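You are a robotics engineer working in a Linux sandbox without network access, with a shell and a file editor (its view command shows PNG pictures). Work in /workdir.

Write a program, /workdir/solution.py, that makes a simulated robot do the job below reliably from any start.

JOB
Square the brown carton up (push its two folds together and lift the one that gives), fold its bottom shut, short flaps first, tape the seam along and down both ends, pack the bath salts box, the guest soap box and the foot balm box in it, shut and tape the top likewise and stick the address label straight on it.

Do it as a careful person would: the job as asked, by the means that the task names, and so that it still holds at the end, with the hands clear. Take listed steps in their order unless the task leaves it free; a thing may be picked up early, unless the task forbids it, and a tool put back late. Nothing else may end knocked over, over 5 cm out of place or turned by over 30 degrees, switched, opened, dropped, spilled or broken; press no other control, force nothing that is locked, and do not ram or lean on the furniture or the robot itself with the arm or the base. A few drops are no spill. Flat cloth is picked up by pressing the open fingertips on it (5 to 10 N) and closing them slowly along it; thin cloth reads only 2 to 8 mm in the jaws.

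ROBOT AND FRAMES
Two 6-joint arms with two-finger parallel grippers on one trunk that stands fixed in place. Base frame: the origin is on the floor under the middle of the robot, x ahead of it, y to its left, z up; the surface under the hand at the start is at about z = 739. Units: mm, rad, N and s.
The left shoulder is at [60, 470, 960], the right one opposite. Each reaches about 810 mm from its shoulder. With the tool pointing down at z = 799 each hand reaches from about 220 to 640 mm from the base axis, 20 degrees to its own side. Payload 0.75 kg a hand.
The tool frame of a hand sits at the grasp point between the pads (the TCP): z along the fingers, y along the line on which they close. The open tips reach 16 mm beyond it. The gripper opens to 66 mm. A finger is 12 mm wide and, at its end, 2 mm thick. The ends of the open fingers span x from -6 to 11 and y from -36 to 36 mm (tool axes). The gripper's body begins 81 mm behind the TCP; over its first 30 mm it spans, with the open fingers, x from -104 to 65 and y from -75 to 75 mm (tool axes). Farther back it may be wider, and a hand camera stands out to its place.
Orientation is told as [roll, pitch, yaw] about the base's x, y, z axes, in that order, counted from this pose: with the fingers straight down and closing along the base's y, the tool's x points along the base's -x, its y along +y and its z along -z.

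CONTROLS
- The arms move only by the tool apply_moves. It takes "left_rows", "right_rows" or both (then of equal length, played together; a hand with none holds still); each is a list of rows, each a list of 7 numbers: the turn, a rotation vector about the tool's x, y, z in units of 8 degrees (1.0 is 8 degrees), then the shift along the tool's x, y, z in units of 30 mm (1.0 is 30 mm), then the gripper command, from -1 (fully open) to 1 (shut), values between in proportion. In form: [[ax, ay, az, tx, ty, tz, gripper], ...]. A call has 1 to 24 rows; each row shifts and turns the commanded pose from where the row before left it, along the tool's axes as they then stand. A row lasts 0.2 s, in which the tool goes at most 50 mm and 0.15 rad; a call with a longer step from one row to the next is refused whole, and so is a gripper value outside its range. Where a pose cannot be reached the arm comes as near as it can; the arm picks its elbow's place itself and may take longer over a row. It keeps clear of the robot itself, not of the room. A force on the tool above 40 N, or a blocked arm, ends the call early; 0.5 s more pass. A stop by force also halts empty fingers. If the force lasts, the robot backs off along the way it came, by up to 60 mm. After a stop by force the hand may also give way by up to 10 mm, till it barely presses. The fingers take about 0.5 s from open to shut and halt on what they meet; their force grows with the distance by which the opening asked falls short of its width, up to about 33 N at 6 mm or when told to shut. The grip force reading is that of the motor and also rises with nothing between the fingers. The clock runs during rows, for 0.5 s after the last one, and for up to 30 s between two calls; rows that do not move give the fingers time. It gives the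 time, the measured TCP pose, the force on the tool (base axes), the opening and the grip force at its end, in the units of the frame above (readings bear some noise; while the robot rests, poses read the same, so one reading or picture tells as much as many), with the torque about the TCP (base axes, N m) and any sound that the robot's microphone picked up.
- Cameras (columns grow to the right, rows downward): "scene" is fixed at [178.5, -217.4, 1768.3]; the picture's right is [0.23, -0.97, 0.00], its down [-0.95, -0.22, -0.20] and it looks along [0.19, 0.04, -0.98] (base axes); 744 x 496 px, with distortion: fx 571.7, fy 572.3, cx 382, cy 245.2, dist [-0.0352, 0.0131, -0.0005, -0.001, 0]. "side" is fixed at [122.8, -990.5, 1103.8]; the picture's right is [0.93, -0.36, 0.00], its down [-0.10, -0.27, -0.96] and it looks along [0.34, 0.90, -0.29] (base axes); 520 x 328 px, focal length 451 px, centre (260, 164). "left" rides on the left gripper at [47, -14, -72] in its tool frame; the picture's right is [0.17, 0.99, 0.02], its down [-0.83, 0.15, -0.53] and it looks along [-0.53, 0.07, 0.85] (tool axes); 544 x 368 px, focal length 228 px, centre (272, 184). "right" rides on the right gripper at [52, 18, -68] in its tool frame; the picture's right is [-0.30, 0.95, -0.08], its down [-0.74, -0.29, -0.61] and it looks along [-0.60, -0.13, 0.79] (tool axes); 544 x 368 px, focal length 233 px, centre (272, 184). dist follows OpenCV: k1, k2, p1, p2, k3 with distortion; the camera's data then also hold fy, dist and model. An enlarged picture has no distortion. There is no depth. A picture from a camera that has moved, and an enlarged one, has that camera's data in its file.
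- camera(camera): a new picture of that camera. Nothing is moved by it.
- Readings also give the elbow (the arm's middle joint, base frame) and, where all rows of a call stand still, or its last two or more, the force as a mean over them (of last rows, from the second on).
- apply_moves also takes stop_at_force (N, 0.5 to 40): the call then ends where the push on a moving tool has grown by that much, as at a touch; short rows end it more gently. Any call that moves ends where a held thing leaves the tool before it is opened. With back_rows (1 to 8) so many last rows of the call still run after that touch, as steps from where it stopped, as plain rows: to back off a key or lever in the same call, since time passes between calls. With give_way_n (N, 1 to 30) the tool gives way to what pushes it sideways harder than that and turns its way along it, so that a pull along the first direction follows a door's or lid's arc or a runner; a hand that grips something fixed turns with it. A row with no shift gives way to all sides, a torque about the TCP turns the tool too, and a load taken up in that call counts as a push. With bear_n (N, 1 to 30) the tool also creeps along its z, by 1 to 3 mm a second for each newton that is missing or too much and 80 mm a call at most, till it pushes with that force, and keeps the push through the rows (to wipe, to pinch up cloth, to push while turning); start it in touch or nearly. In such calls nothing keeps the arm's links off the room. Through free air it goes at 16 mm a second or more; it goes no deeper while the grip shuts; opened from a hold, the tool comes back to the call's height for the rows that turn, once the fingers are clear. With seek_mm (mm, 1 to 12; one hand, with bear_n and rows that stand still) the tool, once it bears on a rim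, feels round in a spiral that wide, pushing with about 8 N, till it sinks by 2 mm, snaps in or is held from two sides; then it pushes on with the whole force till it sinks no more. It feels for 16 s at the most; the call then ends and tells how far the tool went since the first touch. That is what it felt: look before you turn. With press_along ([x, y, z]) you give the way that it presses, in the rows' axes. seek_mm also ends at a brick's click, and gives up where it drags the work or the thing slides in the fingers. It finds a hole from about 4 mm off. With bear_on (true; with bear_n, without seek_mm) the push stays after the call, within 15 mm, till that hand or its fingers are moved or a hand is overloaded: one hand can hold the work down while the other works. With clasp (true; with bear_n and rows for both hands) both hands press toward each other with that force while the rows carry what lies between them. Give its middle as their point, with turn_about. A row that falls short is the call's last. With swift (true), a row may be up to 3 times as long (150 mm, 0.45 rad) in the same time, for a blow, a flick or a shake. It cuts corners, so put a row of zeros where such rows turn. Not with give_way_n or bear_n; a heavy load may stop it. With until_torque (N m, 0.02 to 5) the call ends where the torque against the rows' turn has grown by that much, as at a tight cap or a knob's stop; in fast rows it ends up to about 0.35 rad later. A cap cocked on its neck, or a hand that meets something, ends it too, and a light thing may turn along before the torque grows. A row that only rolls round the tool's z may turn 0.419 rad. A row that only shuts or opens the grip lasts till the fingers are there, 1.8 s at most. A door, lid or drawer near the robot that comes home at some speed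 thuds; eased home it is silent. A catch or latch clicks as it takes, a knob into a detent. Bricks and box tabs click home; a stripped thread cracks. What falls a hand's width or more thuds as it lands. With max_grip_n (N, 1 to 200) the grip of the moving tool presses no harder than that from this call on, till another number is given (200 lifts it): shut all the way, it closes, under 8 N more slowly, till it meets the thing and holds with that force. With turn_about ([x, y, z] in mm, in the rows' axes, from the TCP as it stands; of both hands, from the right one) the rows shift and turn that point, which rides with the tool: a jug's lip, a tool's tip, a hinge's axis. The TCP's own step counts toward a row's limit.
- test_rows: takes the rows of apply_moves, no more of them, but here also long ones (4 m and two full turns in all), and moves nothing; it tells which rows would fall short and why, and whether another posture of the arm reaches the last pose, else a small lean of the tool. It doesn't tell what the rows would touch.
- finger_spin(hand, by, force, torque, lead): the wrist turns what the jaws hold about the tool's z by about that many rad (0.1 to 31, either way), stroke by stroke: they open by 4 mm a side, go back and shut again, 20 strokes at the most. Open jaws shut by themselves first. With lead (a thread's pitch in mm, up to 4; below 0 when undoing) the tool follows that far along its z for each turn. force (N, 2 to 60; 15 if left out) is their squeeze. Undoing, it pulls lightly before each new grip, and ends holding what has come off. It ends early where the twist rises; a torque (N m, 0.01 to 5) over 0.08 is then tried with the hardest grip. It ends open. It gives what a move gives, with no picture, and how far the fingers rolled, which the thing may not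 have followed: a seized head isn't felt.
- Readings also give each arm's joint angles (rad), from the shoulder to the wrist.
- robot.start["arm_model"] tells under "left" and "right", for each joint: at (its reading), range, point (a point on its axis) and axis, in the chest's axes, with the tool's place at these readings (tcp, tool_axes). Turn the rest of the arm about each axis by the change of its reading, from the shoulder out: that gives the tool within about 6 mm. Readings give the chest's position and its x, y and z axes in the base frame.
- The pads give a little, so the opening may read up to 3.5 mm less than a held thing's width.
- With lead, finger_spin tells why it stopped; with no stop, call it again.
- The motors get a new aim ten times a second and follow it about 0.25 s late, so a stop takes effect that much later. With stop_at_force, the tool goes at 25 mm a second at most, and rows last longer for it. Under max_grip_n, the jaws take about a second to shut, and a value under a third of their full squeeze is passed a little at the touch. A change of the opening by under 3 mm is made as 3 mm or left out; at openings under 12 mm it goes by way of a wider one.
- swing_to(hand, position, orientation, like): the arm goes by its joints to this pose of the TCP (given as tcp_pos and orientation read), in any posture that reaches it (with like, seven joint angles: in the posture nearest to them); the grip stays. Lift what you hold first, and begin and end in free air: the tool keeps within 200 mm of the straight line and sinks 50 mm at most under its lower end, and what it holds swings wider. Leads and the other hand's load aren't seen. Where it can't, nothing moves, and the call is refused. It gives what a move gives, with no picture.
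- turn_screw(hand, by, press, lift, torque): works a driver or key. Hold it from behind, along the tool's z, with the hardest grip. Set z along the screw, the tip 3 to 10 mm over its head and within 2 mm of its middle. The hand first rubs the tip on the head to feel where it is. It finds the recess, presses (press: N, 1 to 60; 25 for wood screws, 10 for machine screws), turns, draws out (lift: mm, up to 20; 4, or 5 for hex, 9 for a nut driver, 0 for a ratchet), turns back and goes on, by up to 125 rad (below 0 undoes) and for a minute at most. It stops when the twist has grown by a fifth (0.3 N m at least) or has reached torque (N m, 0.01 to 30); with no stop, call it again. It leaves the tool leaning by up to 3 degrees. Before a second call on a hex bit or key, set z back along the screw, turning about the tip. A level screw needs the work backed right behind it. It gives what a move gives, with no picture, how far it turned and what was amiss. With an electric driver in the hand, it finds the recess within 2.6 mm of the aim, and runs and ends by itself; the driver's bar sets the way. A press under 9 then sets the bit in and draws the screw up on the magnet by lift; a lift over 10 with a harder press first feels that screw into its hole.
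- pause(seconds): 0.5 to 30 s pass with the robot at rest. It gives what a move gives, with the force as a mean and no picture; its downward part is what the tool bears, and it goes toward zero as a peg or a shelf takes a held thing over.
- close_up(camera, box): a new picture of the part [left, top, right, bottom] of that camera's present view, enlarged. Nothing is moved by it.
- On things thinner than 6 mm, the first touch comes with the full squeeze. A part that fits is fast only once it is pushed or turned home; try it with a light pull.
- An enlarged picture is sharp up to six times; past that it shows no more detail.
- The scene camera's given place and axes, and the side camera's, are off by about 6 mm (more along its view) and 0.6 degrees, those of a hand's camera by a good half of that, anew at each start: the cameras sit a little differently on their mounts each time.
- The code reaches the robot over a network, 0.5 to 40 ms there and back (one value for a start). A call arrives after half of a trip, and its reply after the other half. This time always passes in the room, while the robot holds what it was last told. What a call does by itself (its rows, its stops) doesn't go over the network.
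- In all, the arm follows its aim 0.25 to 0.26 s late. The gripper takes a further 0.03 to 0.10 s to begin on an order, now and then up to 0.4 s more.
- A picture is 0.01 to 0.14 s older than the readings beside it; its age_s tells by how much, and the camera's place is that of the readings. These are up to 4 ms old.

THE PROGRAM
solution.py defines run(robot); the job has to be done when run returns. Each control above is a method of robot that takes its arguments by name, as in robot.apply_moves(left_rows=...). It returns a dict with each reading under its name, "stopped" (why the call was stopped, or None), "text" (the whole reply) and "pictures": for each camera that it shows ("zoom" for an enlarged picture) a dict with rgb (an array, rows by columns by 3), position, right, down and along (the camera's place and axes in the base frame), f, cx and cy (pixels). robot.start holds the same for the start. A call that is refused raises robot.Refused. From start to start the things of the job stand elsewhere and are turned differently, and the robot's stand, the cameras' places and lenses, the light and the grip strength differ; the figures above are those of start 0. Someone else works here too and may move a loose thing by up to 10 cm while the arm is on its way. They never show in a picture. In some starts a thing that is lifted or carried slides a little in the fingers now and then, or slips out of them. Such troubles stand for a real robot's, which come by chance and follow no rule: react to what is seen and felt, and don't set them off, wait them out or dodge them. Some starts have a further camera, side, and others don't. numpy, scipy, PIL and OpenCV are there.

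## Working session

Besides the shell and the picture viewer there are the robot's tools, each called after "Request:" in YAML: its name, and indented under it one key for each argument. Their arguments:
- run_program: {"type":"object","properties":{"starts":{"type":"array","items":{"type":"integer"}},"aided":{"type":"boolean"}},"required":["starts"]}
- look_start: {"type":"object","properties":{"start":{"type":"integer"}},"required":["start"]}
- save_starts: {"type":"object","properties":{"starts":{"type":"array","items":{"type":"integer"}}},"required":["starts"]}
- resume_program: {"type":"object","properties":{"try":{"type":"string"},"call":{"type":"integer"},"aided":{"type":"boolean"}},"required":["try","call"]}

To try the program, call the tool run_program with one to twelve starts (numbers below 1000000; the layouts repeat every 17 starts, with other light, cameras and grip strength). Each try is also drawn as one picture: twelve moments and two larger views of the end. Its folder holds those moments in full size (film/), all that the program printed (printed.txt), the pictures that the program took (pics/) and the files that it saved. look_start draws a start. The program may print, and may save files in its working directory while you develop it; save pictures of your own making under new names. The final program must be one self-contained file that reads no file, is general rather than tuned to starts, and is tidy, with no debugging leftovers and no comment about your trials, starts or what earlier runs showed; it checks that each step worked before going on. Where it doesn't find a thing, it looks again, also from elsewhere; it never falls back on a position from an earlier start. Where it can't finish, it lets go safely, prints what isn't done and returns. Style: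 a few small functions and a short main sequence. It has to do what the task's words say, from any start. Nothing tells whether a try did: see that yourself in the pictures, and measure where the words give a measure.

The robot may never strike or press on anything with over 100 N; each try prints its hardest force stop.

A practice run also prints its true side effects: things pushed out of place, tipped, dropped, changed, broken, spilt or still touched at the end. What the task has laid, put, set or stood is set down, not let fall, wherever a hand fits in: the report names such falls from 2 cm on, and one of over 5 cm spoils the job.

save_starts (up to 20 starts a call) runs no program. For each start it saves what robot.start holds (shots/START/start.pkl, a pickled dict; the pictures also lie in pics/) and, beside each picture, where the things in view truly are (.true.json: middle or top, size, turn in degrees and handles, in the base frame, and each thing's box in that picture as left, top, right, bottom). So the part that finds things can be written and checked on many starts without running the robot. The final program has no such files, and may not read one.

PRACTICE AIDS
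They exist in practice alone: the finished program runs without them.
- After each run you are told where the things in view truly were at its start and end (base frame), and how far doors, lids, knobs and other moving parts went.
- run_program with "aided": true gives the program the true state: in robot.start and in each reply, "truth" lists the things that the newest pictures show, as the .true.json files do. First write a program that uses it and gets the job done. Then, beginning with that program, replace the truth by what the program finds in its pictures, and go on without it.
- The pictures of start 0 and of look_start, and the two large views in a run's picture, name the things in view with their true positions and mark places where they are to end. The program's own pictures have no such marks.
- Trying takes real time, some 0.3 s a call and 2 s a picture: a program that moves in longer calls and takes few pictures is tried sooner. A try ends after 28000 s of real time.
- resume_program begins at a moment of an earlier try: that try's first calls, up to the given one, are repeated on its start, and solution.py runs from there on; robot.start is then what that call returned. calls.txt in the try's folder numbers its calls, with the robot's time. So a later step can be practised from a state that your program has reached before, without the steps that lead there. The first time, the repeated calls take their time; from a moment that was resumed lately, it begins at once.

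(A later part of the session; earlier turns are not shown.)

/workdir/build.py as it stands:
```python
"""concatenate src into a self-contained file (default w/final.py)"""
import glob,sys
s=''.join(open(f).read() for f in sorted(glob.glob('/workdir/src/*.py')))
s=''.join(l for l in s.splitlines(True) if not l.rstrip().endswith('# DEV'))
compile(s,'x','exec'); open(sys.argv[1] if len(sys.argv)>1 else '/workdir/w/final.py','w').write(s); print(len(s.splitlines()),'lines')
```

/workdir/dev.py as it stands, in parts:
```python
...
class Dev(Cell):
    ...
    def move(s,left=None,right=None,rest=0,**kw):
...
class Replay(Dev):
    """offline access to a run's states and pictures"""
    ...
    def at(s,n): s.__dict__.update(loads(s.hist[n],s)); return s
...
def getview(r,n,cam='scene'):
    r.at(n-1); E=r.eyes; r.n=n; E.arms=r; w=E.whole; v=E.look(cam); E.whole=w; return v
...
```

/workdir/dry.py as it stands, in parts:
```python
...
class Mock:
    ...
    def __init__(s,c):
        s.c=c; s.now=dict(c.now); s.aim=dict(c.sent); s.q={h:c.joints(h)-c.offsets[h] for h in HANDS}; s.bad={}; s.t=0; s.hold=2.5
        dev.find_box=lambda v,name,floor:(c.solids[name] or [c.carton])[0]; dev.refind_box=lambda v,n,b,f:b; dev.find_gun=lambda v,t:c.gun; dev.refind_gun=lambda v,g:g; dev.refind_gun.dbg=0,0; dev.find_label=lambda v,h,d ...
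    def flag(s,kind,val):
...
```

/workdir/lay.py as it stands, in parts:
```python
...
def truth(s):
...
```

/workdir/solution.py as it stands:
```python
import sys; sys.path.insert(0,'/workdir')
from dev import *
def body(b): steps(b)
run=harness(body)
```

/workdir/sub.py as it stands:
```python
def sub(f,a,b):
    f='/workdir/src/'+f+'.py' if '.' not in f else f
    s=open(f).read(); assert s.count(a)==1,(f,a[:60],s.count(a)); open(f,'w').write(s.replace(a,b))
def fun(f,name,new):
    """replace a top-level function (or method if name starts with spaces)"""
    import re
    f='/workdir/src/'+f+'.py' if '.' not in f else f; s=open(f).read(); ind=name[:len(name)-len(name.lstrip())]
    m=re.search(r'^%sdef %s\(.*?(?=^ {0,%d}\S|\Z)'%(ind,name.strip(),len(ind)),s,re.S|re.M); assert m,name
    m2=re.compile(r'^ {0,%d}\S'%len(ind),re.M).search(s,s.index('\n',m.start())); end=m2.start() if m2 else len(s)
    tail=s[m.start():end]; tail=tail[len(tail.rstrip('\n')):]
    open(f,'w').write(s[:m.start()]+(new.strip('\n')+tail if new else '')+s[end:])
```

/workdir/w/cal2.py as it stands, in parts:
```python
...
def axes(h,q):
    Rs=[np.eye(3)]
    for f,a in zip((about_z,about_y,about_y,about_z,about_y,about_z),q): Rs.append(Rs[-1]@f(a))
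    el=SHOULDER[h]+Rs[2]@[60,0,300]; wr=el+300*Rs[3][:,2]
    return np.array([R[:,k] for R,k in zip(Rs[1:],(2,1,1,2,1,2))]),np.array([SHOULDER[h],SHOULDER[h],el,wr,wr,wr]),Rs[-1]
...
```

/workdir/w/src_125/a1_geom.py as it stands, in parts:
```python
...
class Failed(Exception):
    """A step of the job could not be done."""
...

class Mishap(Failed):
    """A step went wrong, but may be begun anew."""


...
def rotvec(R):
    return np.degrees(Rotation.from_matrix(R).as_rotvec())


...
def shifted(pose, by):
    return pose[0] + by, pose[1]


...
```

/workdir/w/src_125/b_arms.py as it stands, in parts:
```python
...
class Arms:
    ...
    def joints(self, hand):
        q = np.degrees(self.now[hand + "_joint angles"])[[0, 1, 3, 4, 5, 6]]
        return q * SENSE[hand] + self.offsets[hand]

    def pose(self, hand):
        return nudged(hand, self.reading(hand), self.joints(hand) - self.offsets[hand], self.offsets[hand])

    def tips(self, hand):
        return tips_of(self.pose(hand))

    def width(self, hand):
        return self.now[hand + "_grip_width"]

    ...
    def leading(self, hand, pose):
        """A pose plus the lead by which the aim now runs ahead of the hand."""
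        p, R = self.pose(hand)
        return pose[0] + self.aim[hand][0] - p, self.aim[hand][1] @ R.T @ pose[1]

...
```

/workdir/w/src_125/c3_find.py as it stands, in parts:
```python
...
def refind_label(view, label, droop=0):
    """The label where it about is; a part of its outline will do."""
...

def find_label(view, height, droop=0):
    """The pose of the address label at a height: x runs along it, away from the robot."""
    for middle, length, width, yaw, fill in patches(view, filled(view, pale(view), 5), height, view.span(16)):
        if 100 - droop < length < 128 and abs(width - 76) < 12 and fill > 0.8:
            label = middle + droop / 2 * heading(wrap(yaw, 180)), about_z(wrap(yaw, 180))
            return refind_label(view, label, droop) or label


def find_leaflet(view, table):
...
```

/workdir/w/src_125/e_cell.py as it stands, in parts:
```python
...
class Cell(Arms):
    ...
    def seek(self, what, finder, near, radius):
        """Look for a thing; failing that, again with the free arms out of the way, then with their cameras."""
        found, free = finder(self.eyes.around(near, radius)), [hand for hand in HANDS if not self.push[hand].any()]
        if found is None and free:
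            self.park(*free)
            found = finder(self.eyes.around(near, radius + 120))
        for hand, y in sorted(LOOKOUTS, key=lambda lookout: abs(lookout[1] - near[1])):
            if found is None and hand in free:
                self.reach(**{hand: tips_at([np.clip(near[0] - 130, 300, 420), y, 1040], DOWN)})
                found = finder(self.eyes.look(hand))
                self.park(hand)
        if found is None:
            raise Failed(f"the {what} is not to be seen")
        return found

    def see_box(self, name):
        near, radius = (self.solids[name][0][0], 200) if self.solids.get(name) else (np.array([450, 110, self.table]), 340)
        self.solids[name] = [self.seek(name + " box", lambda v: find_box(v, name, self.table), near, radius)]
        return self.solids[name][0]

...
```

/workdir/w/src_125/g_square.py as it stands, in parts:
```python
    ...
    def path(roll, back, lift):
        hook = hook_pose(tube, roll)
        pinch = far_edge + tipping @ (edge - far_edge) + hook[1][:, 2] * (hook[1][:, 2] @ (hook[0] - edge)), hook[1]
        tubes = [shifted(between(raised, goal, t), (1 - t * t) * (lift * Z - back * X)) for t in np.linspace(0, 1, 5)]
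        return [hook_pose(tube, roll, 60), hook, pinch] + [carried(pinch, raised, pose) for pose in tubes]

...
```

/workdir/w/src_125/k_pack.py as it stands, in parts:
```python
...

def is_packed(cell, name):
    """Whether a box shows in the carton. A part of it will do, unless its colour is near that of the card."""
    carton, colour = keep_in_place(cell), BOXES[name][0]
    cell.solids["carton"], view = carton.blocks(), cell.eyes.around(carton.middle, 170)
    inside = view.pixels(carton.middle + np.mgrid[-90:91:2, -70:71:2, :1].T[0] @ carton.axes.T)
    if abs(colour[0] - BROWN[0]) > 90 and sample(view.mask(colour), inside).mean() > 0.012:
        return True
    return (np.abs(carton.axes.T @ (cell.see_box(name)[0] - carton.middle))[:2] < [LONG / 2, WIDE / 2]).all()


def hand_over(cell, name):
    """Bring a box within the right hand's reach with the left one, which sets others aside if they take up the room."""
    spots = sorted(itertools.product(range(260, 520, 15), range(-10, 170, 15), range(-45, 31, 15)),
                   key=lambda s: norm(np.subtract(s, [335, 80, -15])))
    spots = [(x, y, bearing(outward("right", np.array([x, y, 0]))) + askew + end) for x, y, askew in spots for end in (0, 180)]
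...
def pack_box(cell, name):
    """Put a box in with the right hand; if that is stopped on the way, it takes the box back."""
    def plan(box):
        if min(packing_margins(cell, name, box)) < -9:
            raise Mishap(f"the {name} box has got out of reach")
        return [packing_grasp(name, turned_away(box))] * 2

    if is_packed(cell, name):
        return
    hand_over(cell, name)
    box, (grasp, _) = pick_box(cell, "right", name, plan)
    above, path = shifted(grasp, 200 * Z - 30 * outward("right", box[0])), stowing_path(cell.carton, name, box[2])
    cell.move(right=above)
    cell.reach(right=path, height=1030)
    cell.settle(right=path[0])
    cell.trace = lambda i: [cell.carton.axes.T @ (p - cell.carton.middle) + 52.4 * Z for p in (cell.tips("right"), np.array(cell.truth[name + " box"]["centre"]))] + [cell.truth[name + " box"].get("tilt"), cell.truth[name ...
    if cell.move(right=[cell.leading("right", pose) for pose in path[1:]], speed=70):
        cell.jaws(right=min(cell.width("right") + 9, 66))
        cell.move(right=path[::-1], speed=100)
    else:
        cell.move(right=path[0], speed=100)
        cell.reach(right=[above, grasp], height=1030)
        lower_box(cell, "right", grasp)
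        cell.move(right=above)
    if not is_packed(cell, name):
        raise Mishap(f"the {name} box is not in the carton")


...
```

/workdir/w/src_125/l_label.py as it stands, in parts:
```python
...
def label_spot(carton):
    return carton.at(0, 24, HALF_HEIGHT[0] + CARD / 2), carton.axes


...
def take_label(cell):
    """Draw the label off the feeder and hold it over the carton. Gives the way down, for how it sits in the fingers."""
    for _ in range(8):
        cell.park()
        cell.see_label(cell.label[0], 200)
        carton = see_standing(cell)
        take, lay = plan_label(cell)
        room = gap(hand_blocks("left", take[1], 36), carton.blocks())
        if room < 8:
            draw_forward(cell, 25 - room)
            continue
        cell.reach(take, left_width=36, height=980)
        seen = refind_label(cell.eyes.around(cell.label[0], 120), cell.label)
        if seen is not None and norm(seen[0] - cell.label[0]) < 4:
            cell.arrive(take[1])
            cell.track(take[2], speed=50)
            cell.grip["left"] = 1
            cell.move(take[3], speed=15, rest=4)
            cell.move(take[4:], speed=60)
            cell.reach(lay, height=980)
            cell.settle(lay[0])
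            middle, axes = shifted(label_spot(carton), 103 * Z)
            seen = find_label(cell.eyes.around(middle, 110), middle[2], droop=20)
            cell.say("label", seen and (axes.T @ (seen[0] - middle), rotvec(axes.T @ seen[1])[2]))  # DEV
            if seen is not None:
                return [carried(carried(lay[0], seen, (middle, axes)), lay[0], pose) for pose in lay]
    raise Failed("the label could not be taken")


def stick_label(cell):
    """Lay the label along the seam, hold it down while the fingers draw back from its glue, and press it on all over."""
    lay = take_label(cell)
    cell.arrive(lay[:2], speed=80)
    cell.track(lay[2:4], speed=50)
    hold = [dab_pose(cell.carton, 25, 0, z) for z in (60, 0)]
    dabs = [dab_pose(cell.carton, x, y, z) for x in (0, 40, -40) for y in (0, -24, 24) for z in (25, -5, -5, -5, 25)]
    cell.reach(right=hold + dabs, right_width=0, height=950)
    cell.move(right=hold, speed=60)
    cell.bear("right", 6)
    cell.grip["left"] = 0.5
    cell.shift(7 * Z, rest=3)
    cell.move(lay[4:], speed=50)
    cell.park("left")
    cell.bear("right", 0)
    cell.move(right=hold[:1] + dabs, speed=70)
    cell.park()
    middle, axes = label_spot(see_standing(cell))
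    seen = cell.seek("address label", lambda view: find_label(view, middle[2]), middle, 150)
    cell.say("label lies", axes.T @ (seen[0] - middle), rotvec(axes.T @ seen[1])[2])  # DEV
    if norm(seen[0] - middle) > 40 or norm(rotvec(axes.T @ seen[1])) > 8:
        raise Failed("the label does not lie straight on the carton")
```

View /workdir/w/a.png

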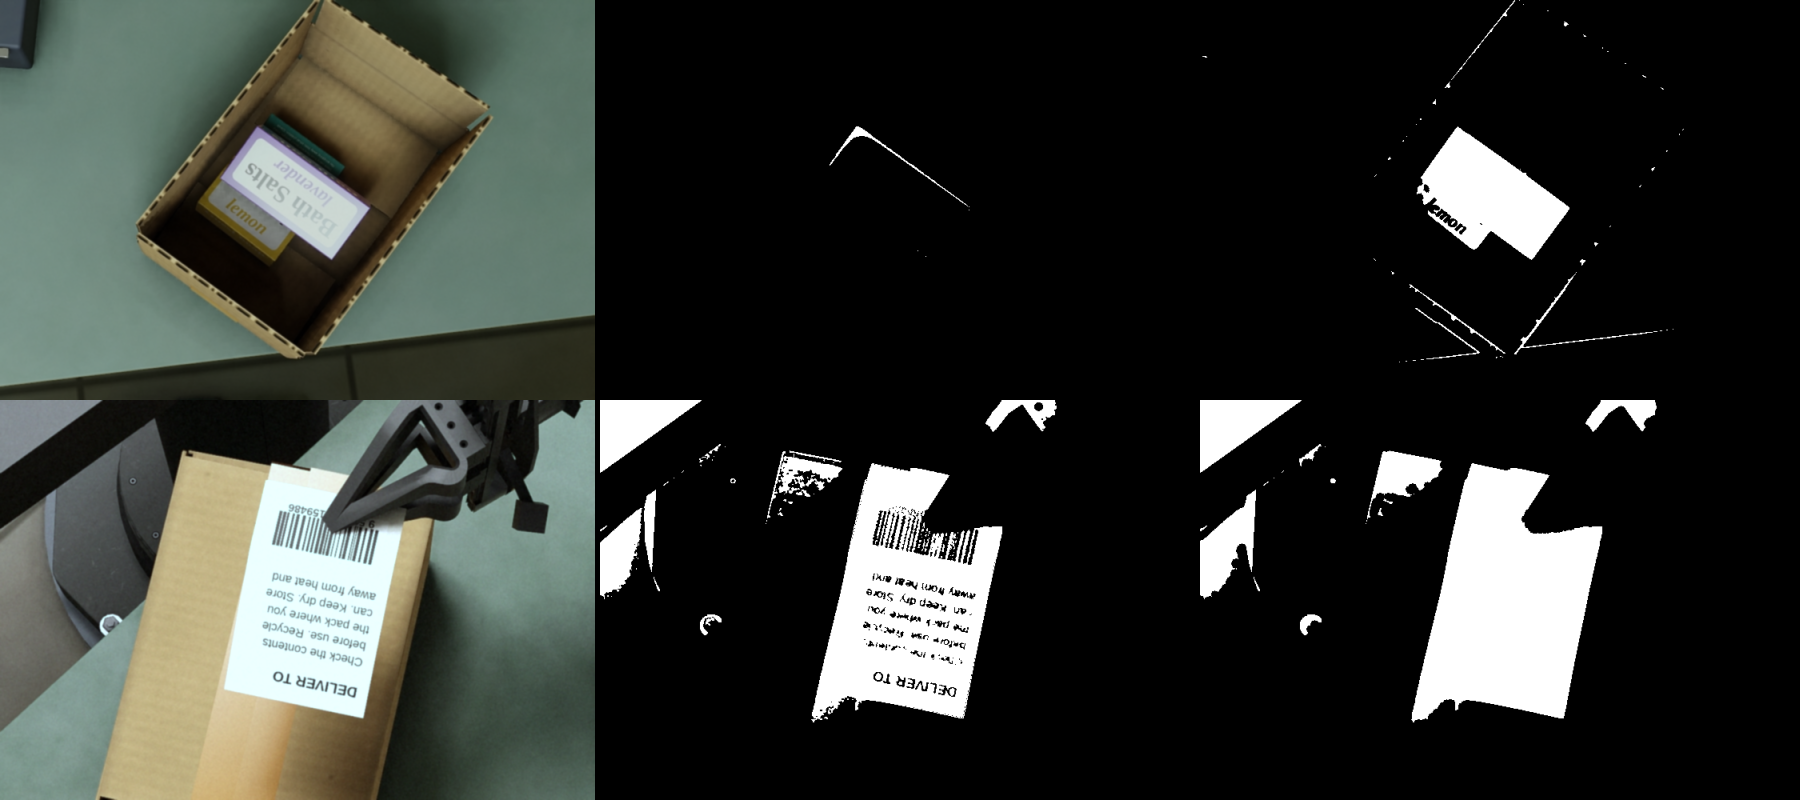

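```bash
cd /workdir; python3 - <<'E'
from sub import *
sub('a1_geom','''class Mishap(Failed):''','''class Unseen(Failed):
    """No camera shows a thing."""


class Mishap(Failed):''')
sub('e_cell','raise Failed(f"the {what} is not to be seen")','raise Unseen(f"the {what} is not to be seen")')
sub('k_pack','def is_packed(cell, name):','def is_packed(cell, name, let_go_inside=False):')
sub('k_pack','''    return (np.abs(carton.axes.T @ (cell.see_box(name)[0] - carton.middle))[:2] < [LONG / 2, WIDE / 2]).all()
''','''    try:
        return (np.abs(carton.axes.T @ (cell.see_box(name)[0] - carton.middle))[:2] < [LONG / 2, WIDE / 2]).all()
    except Unseen:
        if let_go_inside:  # it is nowhere else, so glare or a wall hides it
            return True
        raise
''')
sub('k_pack','''    if cell.move(right=[cell.leading("right", pose) for pose in path[1:]], speed=70):''','''    if lowered := cell.move(right=[cell.leading("right", pose) for pose in path[1:]], speed=70):''')
sub('k_pack','''    if not is_packed(cell, name):
        raise Mishap''','''    if not is_packed(cell, name, lowered):
        raise Mishap''')
sub('c3_find','''def find_label(view, height, droop=0):
    """The pose of the address label at a height: x runs along it, away from the robot."""''','''def find_label(view, height, expected=None, droop=0):
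    """The pose of the address label at a height: x runs along it, away from the robot. Where it is expected, glare may border on it."""''')
sub('c3_find','''            return refind_label(view, label, droop) or label
''','''            return refind_label(view, label, droop) or label
    return expected and refind_label(view, expected, droop)
''')
sub('l_label','middle[2], droop=20)','middle[2], (middle, axes), droop=20)')
sub('l_label','lambda view: find_label(view, middle[2]), middle, 150)','lambda view: find_label(view, middle[2], (middle, axes)), middle, 150)')
E
sed -i 's/find_label=lambda v,h,droop=0/find_label=lambda v,h,e=0,droop=0/' dry.py
cat > w/v2.py <<'E'
import sys; sys.path[:0]=['/workdir']
from dev import *
r=Replay('125_start65'); v=getview(r,636); m,A=shifted(label_spot(r.carton),103*Z)
P=find_label(v,m[2],(m,A),20); print(np.r_[(A.T@(P[0]-m))[:2],rotvec(A.T@P[1])[2],refind_label.dbg*100])
r=Replay('125_start69'); print([p for p in r.pics if 375<p<400])
for n in range(383,390): r.at(n); print(n,r.tips('left'),r.pose('left')[1][:,2],r.now['left_force'],r.width('left'),r.joints('left'),[(k[:6],t['centre']) for k,t in r.truth.items() if 'box' in k and t['n']==n])
E
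python3 w/v2.py; cat w/vv.py | head -20
```

```text
[-3.4  5.7  0.1 72.5]
[377, 378, 379, 380, 381, 382, 383, 385, 396, 398]
383 [ 297.1  641.8 1021.2] [ 0.  0. -1.] [0.9, -1.0, 0.7] 66.0 [ 35.5 -12.1 107.6   0.2  84.3  35.6] [('bath s', [464.0, 259.0, 751.0]), ('guest ', [413.0, -124.0, 753.0]), ('foot b', [342.0, 286.0, 749.0])]
384 [344.3 284.5 823.6] [-0. -0. -1.] [-3.3, 1.4, 1.6] 66.0 [-32.7  11.7 120.7  -0.2  47.6 -66. ] [('bath s', [464.0, 259.0, 751.0]), ('guest ', [413.0, -124.0, 753.0]), ('foot b', [342.0, 286.0, 749.0])]
385 [344.3 284.5 823.6] [-0. -0. -1.] [-3.3, 1.4, 1.6] 66.0 [-32.7  11.7 120.7  -0.2  47.6 -66. ] [('bath s', [464.0, 259.0, 751.0]), ('guest ', [413.0, -124.0, 753.0]), ('foot b', [342.0, 286.0, 749.0])]
386 [344.  284.9 784. ] [ 0. -0. -1.] [0.5, -0.1, 2.2] 66.0 [-32.7  17.1 122.7  -0.3  39.8 -65.8] [('bath s', [464.0, 259.0, 751.0]), ('guest ', [413.0, -124.0, 753.0]), ('foot b', [292.0, 286.0, 749.0])]
387 [342.5 285.6 781.1] [-0. -0. -1.] [1.7, -1.0, 2.2] 66.0 [-32.7  17.5 123.   -0.3  39.5 -66. ] [('bath s', [464.0, 259.0, 751.0]), ('guest ', [413.0, -124.0, 753.0]), ('foot b', [292.0, 286.0, 749.0])]
388 [342.6 286.  766.5] [-0.  0. -1.] [-0.3, -0.2, 5.1] 66.0 [-32.6  19.9 122.9  -0.3  37.5 -65.9] [('bath s', [464.0, 259.0, 751.0]), ('guest ', [413.0, -124.0, 753.0]), ('foot b', [292.0, 286.0, 749.0])]
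389 [342.5 286.1 766.6] [-0.  0. -1.] [-0.1, -0.3, 4.9] 66.0 [-32.6  19.9 122.9  -0.3  37.5 -65.9] [('bath s', [464.0, 259.0, 751.0]), ('guest ', [413.0, -124.0, 753.0]), ('foot b', [292.0, 286.0, 749.0])]
import sys; sys.path[:0]=['/workdir']
from dev import *
ims=[]
for a in sys.argv[1:]:
    d,n=a.split(':'); ims.append(draw(getview(Replay(d.replace('_','_start')),int(n)),[])); cv2.putText(ims[-1],a,(5,25),0,0.9,(0,0,255),2)
sheet(ims,min(len(ims),int(os.environ.get('C',3))),int(os.environ.get('W',400)))
```

```bash
cd /workdir && ls && wc -l src/*.py && cat solution.py | head -40
```

```text
__pycache__
all.sh
build.py
dev.py
dry.py
ex.py
fitk.py
last.sh
lay.py
lg.sh
lib0.py
mont.py
pics
rm.py
rs.sh
runs
shots
solution.py
src
start0
sub.py
w
   195 src/a1_geom.py
    49 src/a2_solids.py
   215 src/b_arms.py
   183 src/c1_sight.py
    39 src/c2_carton.py
   214 src/c3_find.py
    67 src/d_calibrate.py
   137 src/e_cell.py
    93 src/f_boxes.py
   291 src/g_square.py
   233 src/h_flaps.py
   298 src/i_tape.py
   111 src/j_flip.py
   102 src/k_pack.py
   100 src/l_label.py
    31 src/m_main.py
  2358 total
import sys; sys.path.insert(0,'/workdir')
from dev import *
def body(b): steps(b)
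run=harness(body)
```

```bash
cd /workdir && cp w/whole.py solution.py && export OMP_NUM_THREADS=1 && timeout 560 python3 dry.py 0 3 7 2>&1 | tail -30
```

```text
0: t=937 calls=576 left trunk 13 pick_box:40<move_box:79; left feeder -1 steady_carton:223<tape_seam:271; left feeder 1 steady_carton:224<tape_seam:271; right trunk -5 roll:186<tape_down_and_cut:239; left feeder -1 lift_left_hand:204<withdraw_gun:248 
3: t=858 calls=531 left trunk 14 pick_box:37<move_box:79; left trunk 14 pick_box:38<move_box:79; left trunk 13 pick_box:40<move_box:79; right trunk -4 roll:186<tape_down_and_cut:239 
7: t=912 calls=552 left trunk 9 pick_box:37<move_box:79; left trunk 9 pick_box:38<move_box:79; left trunk 8 pick_box:40<move_box:79; left trunk 16 turn_long_flap:160<fold_long_flap:173; right trunk -6 roll:186<tape_down_and_cut:239 
```

```bash
cd /workdir && python3 build.py; python3 w/lint.py; cp w/final.py solution.py; cp w/final.py w/solution_126.py; wc -l solution.py; rm -rf w/src_126; cp -r src w/src_126
```

```text
2315 lines
unused []
undefined set()
twice []
suspects []
2316 lines; longest [147, 148, 148, 152, 156]
2315 solution.py
```

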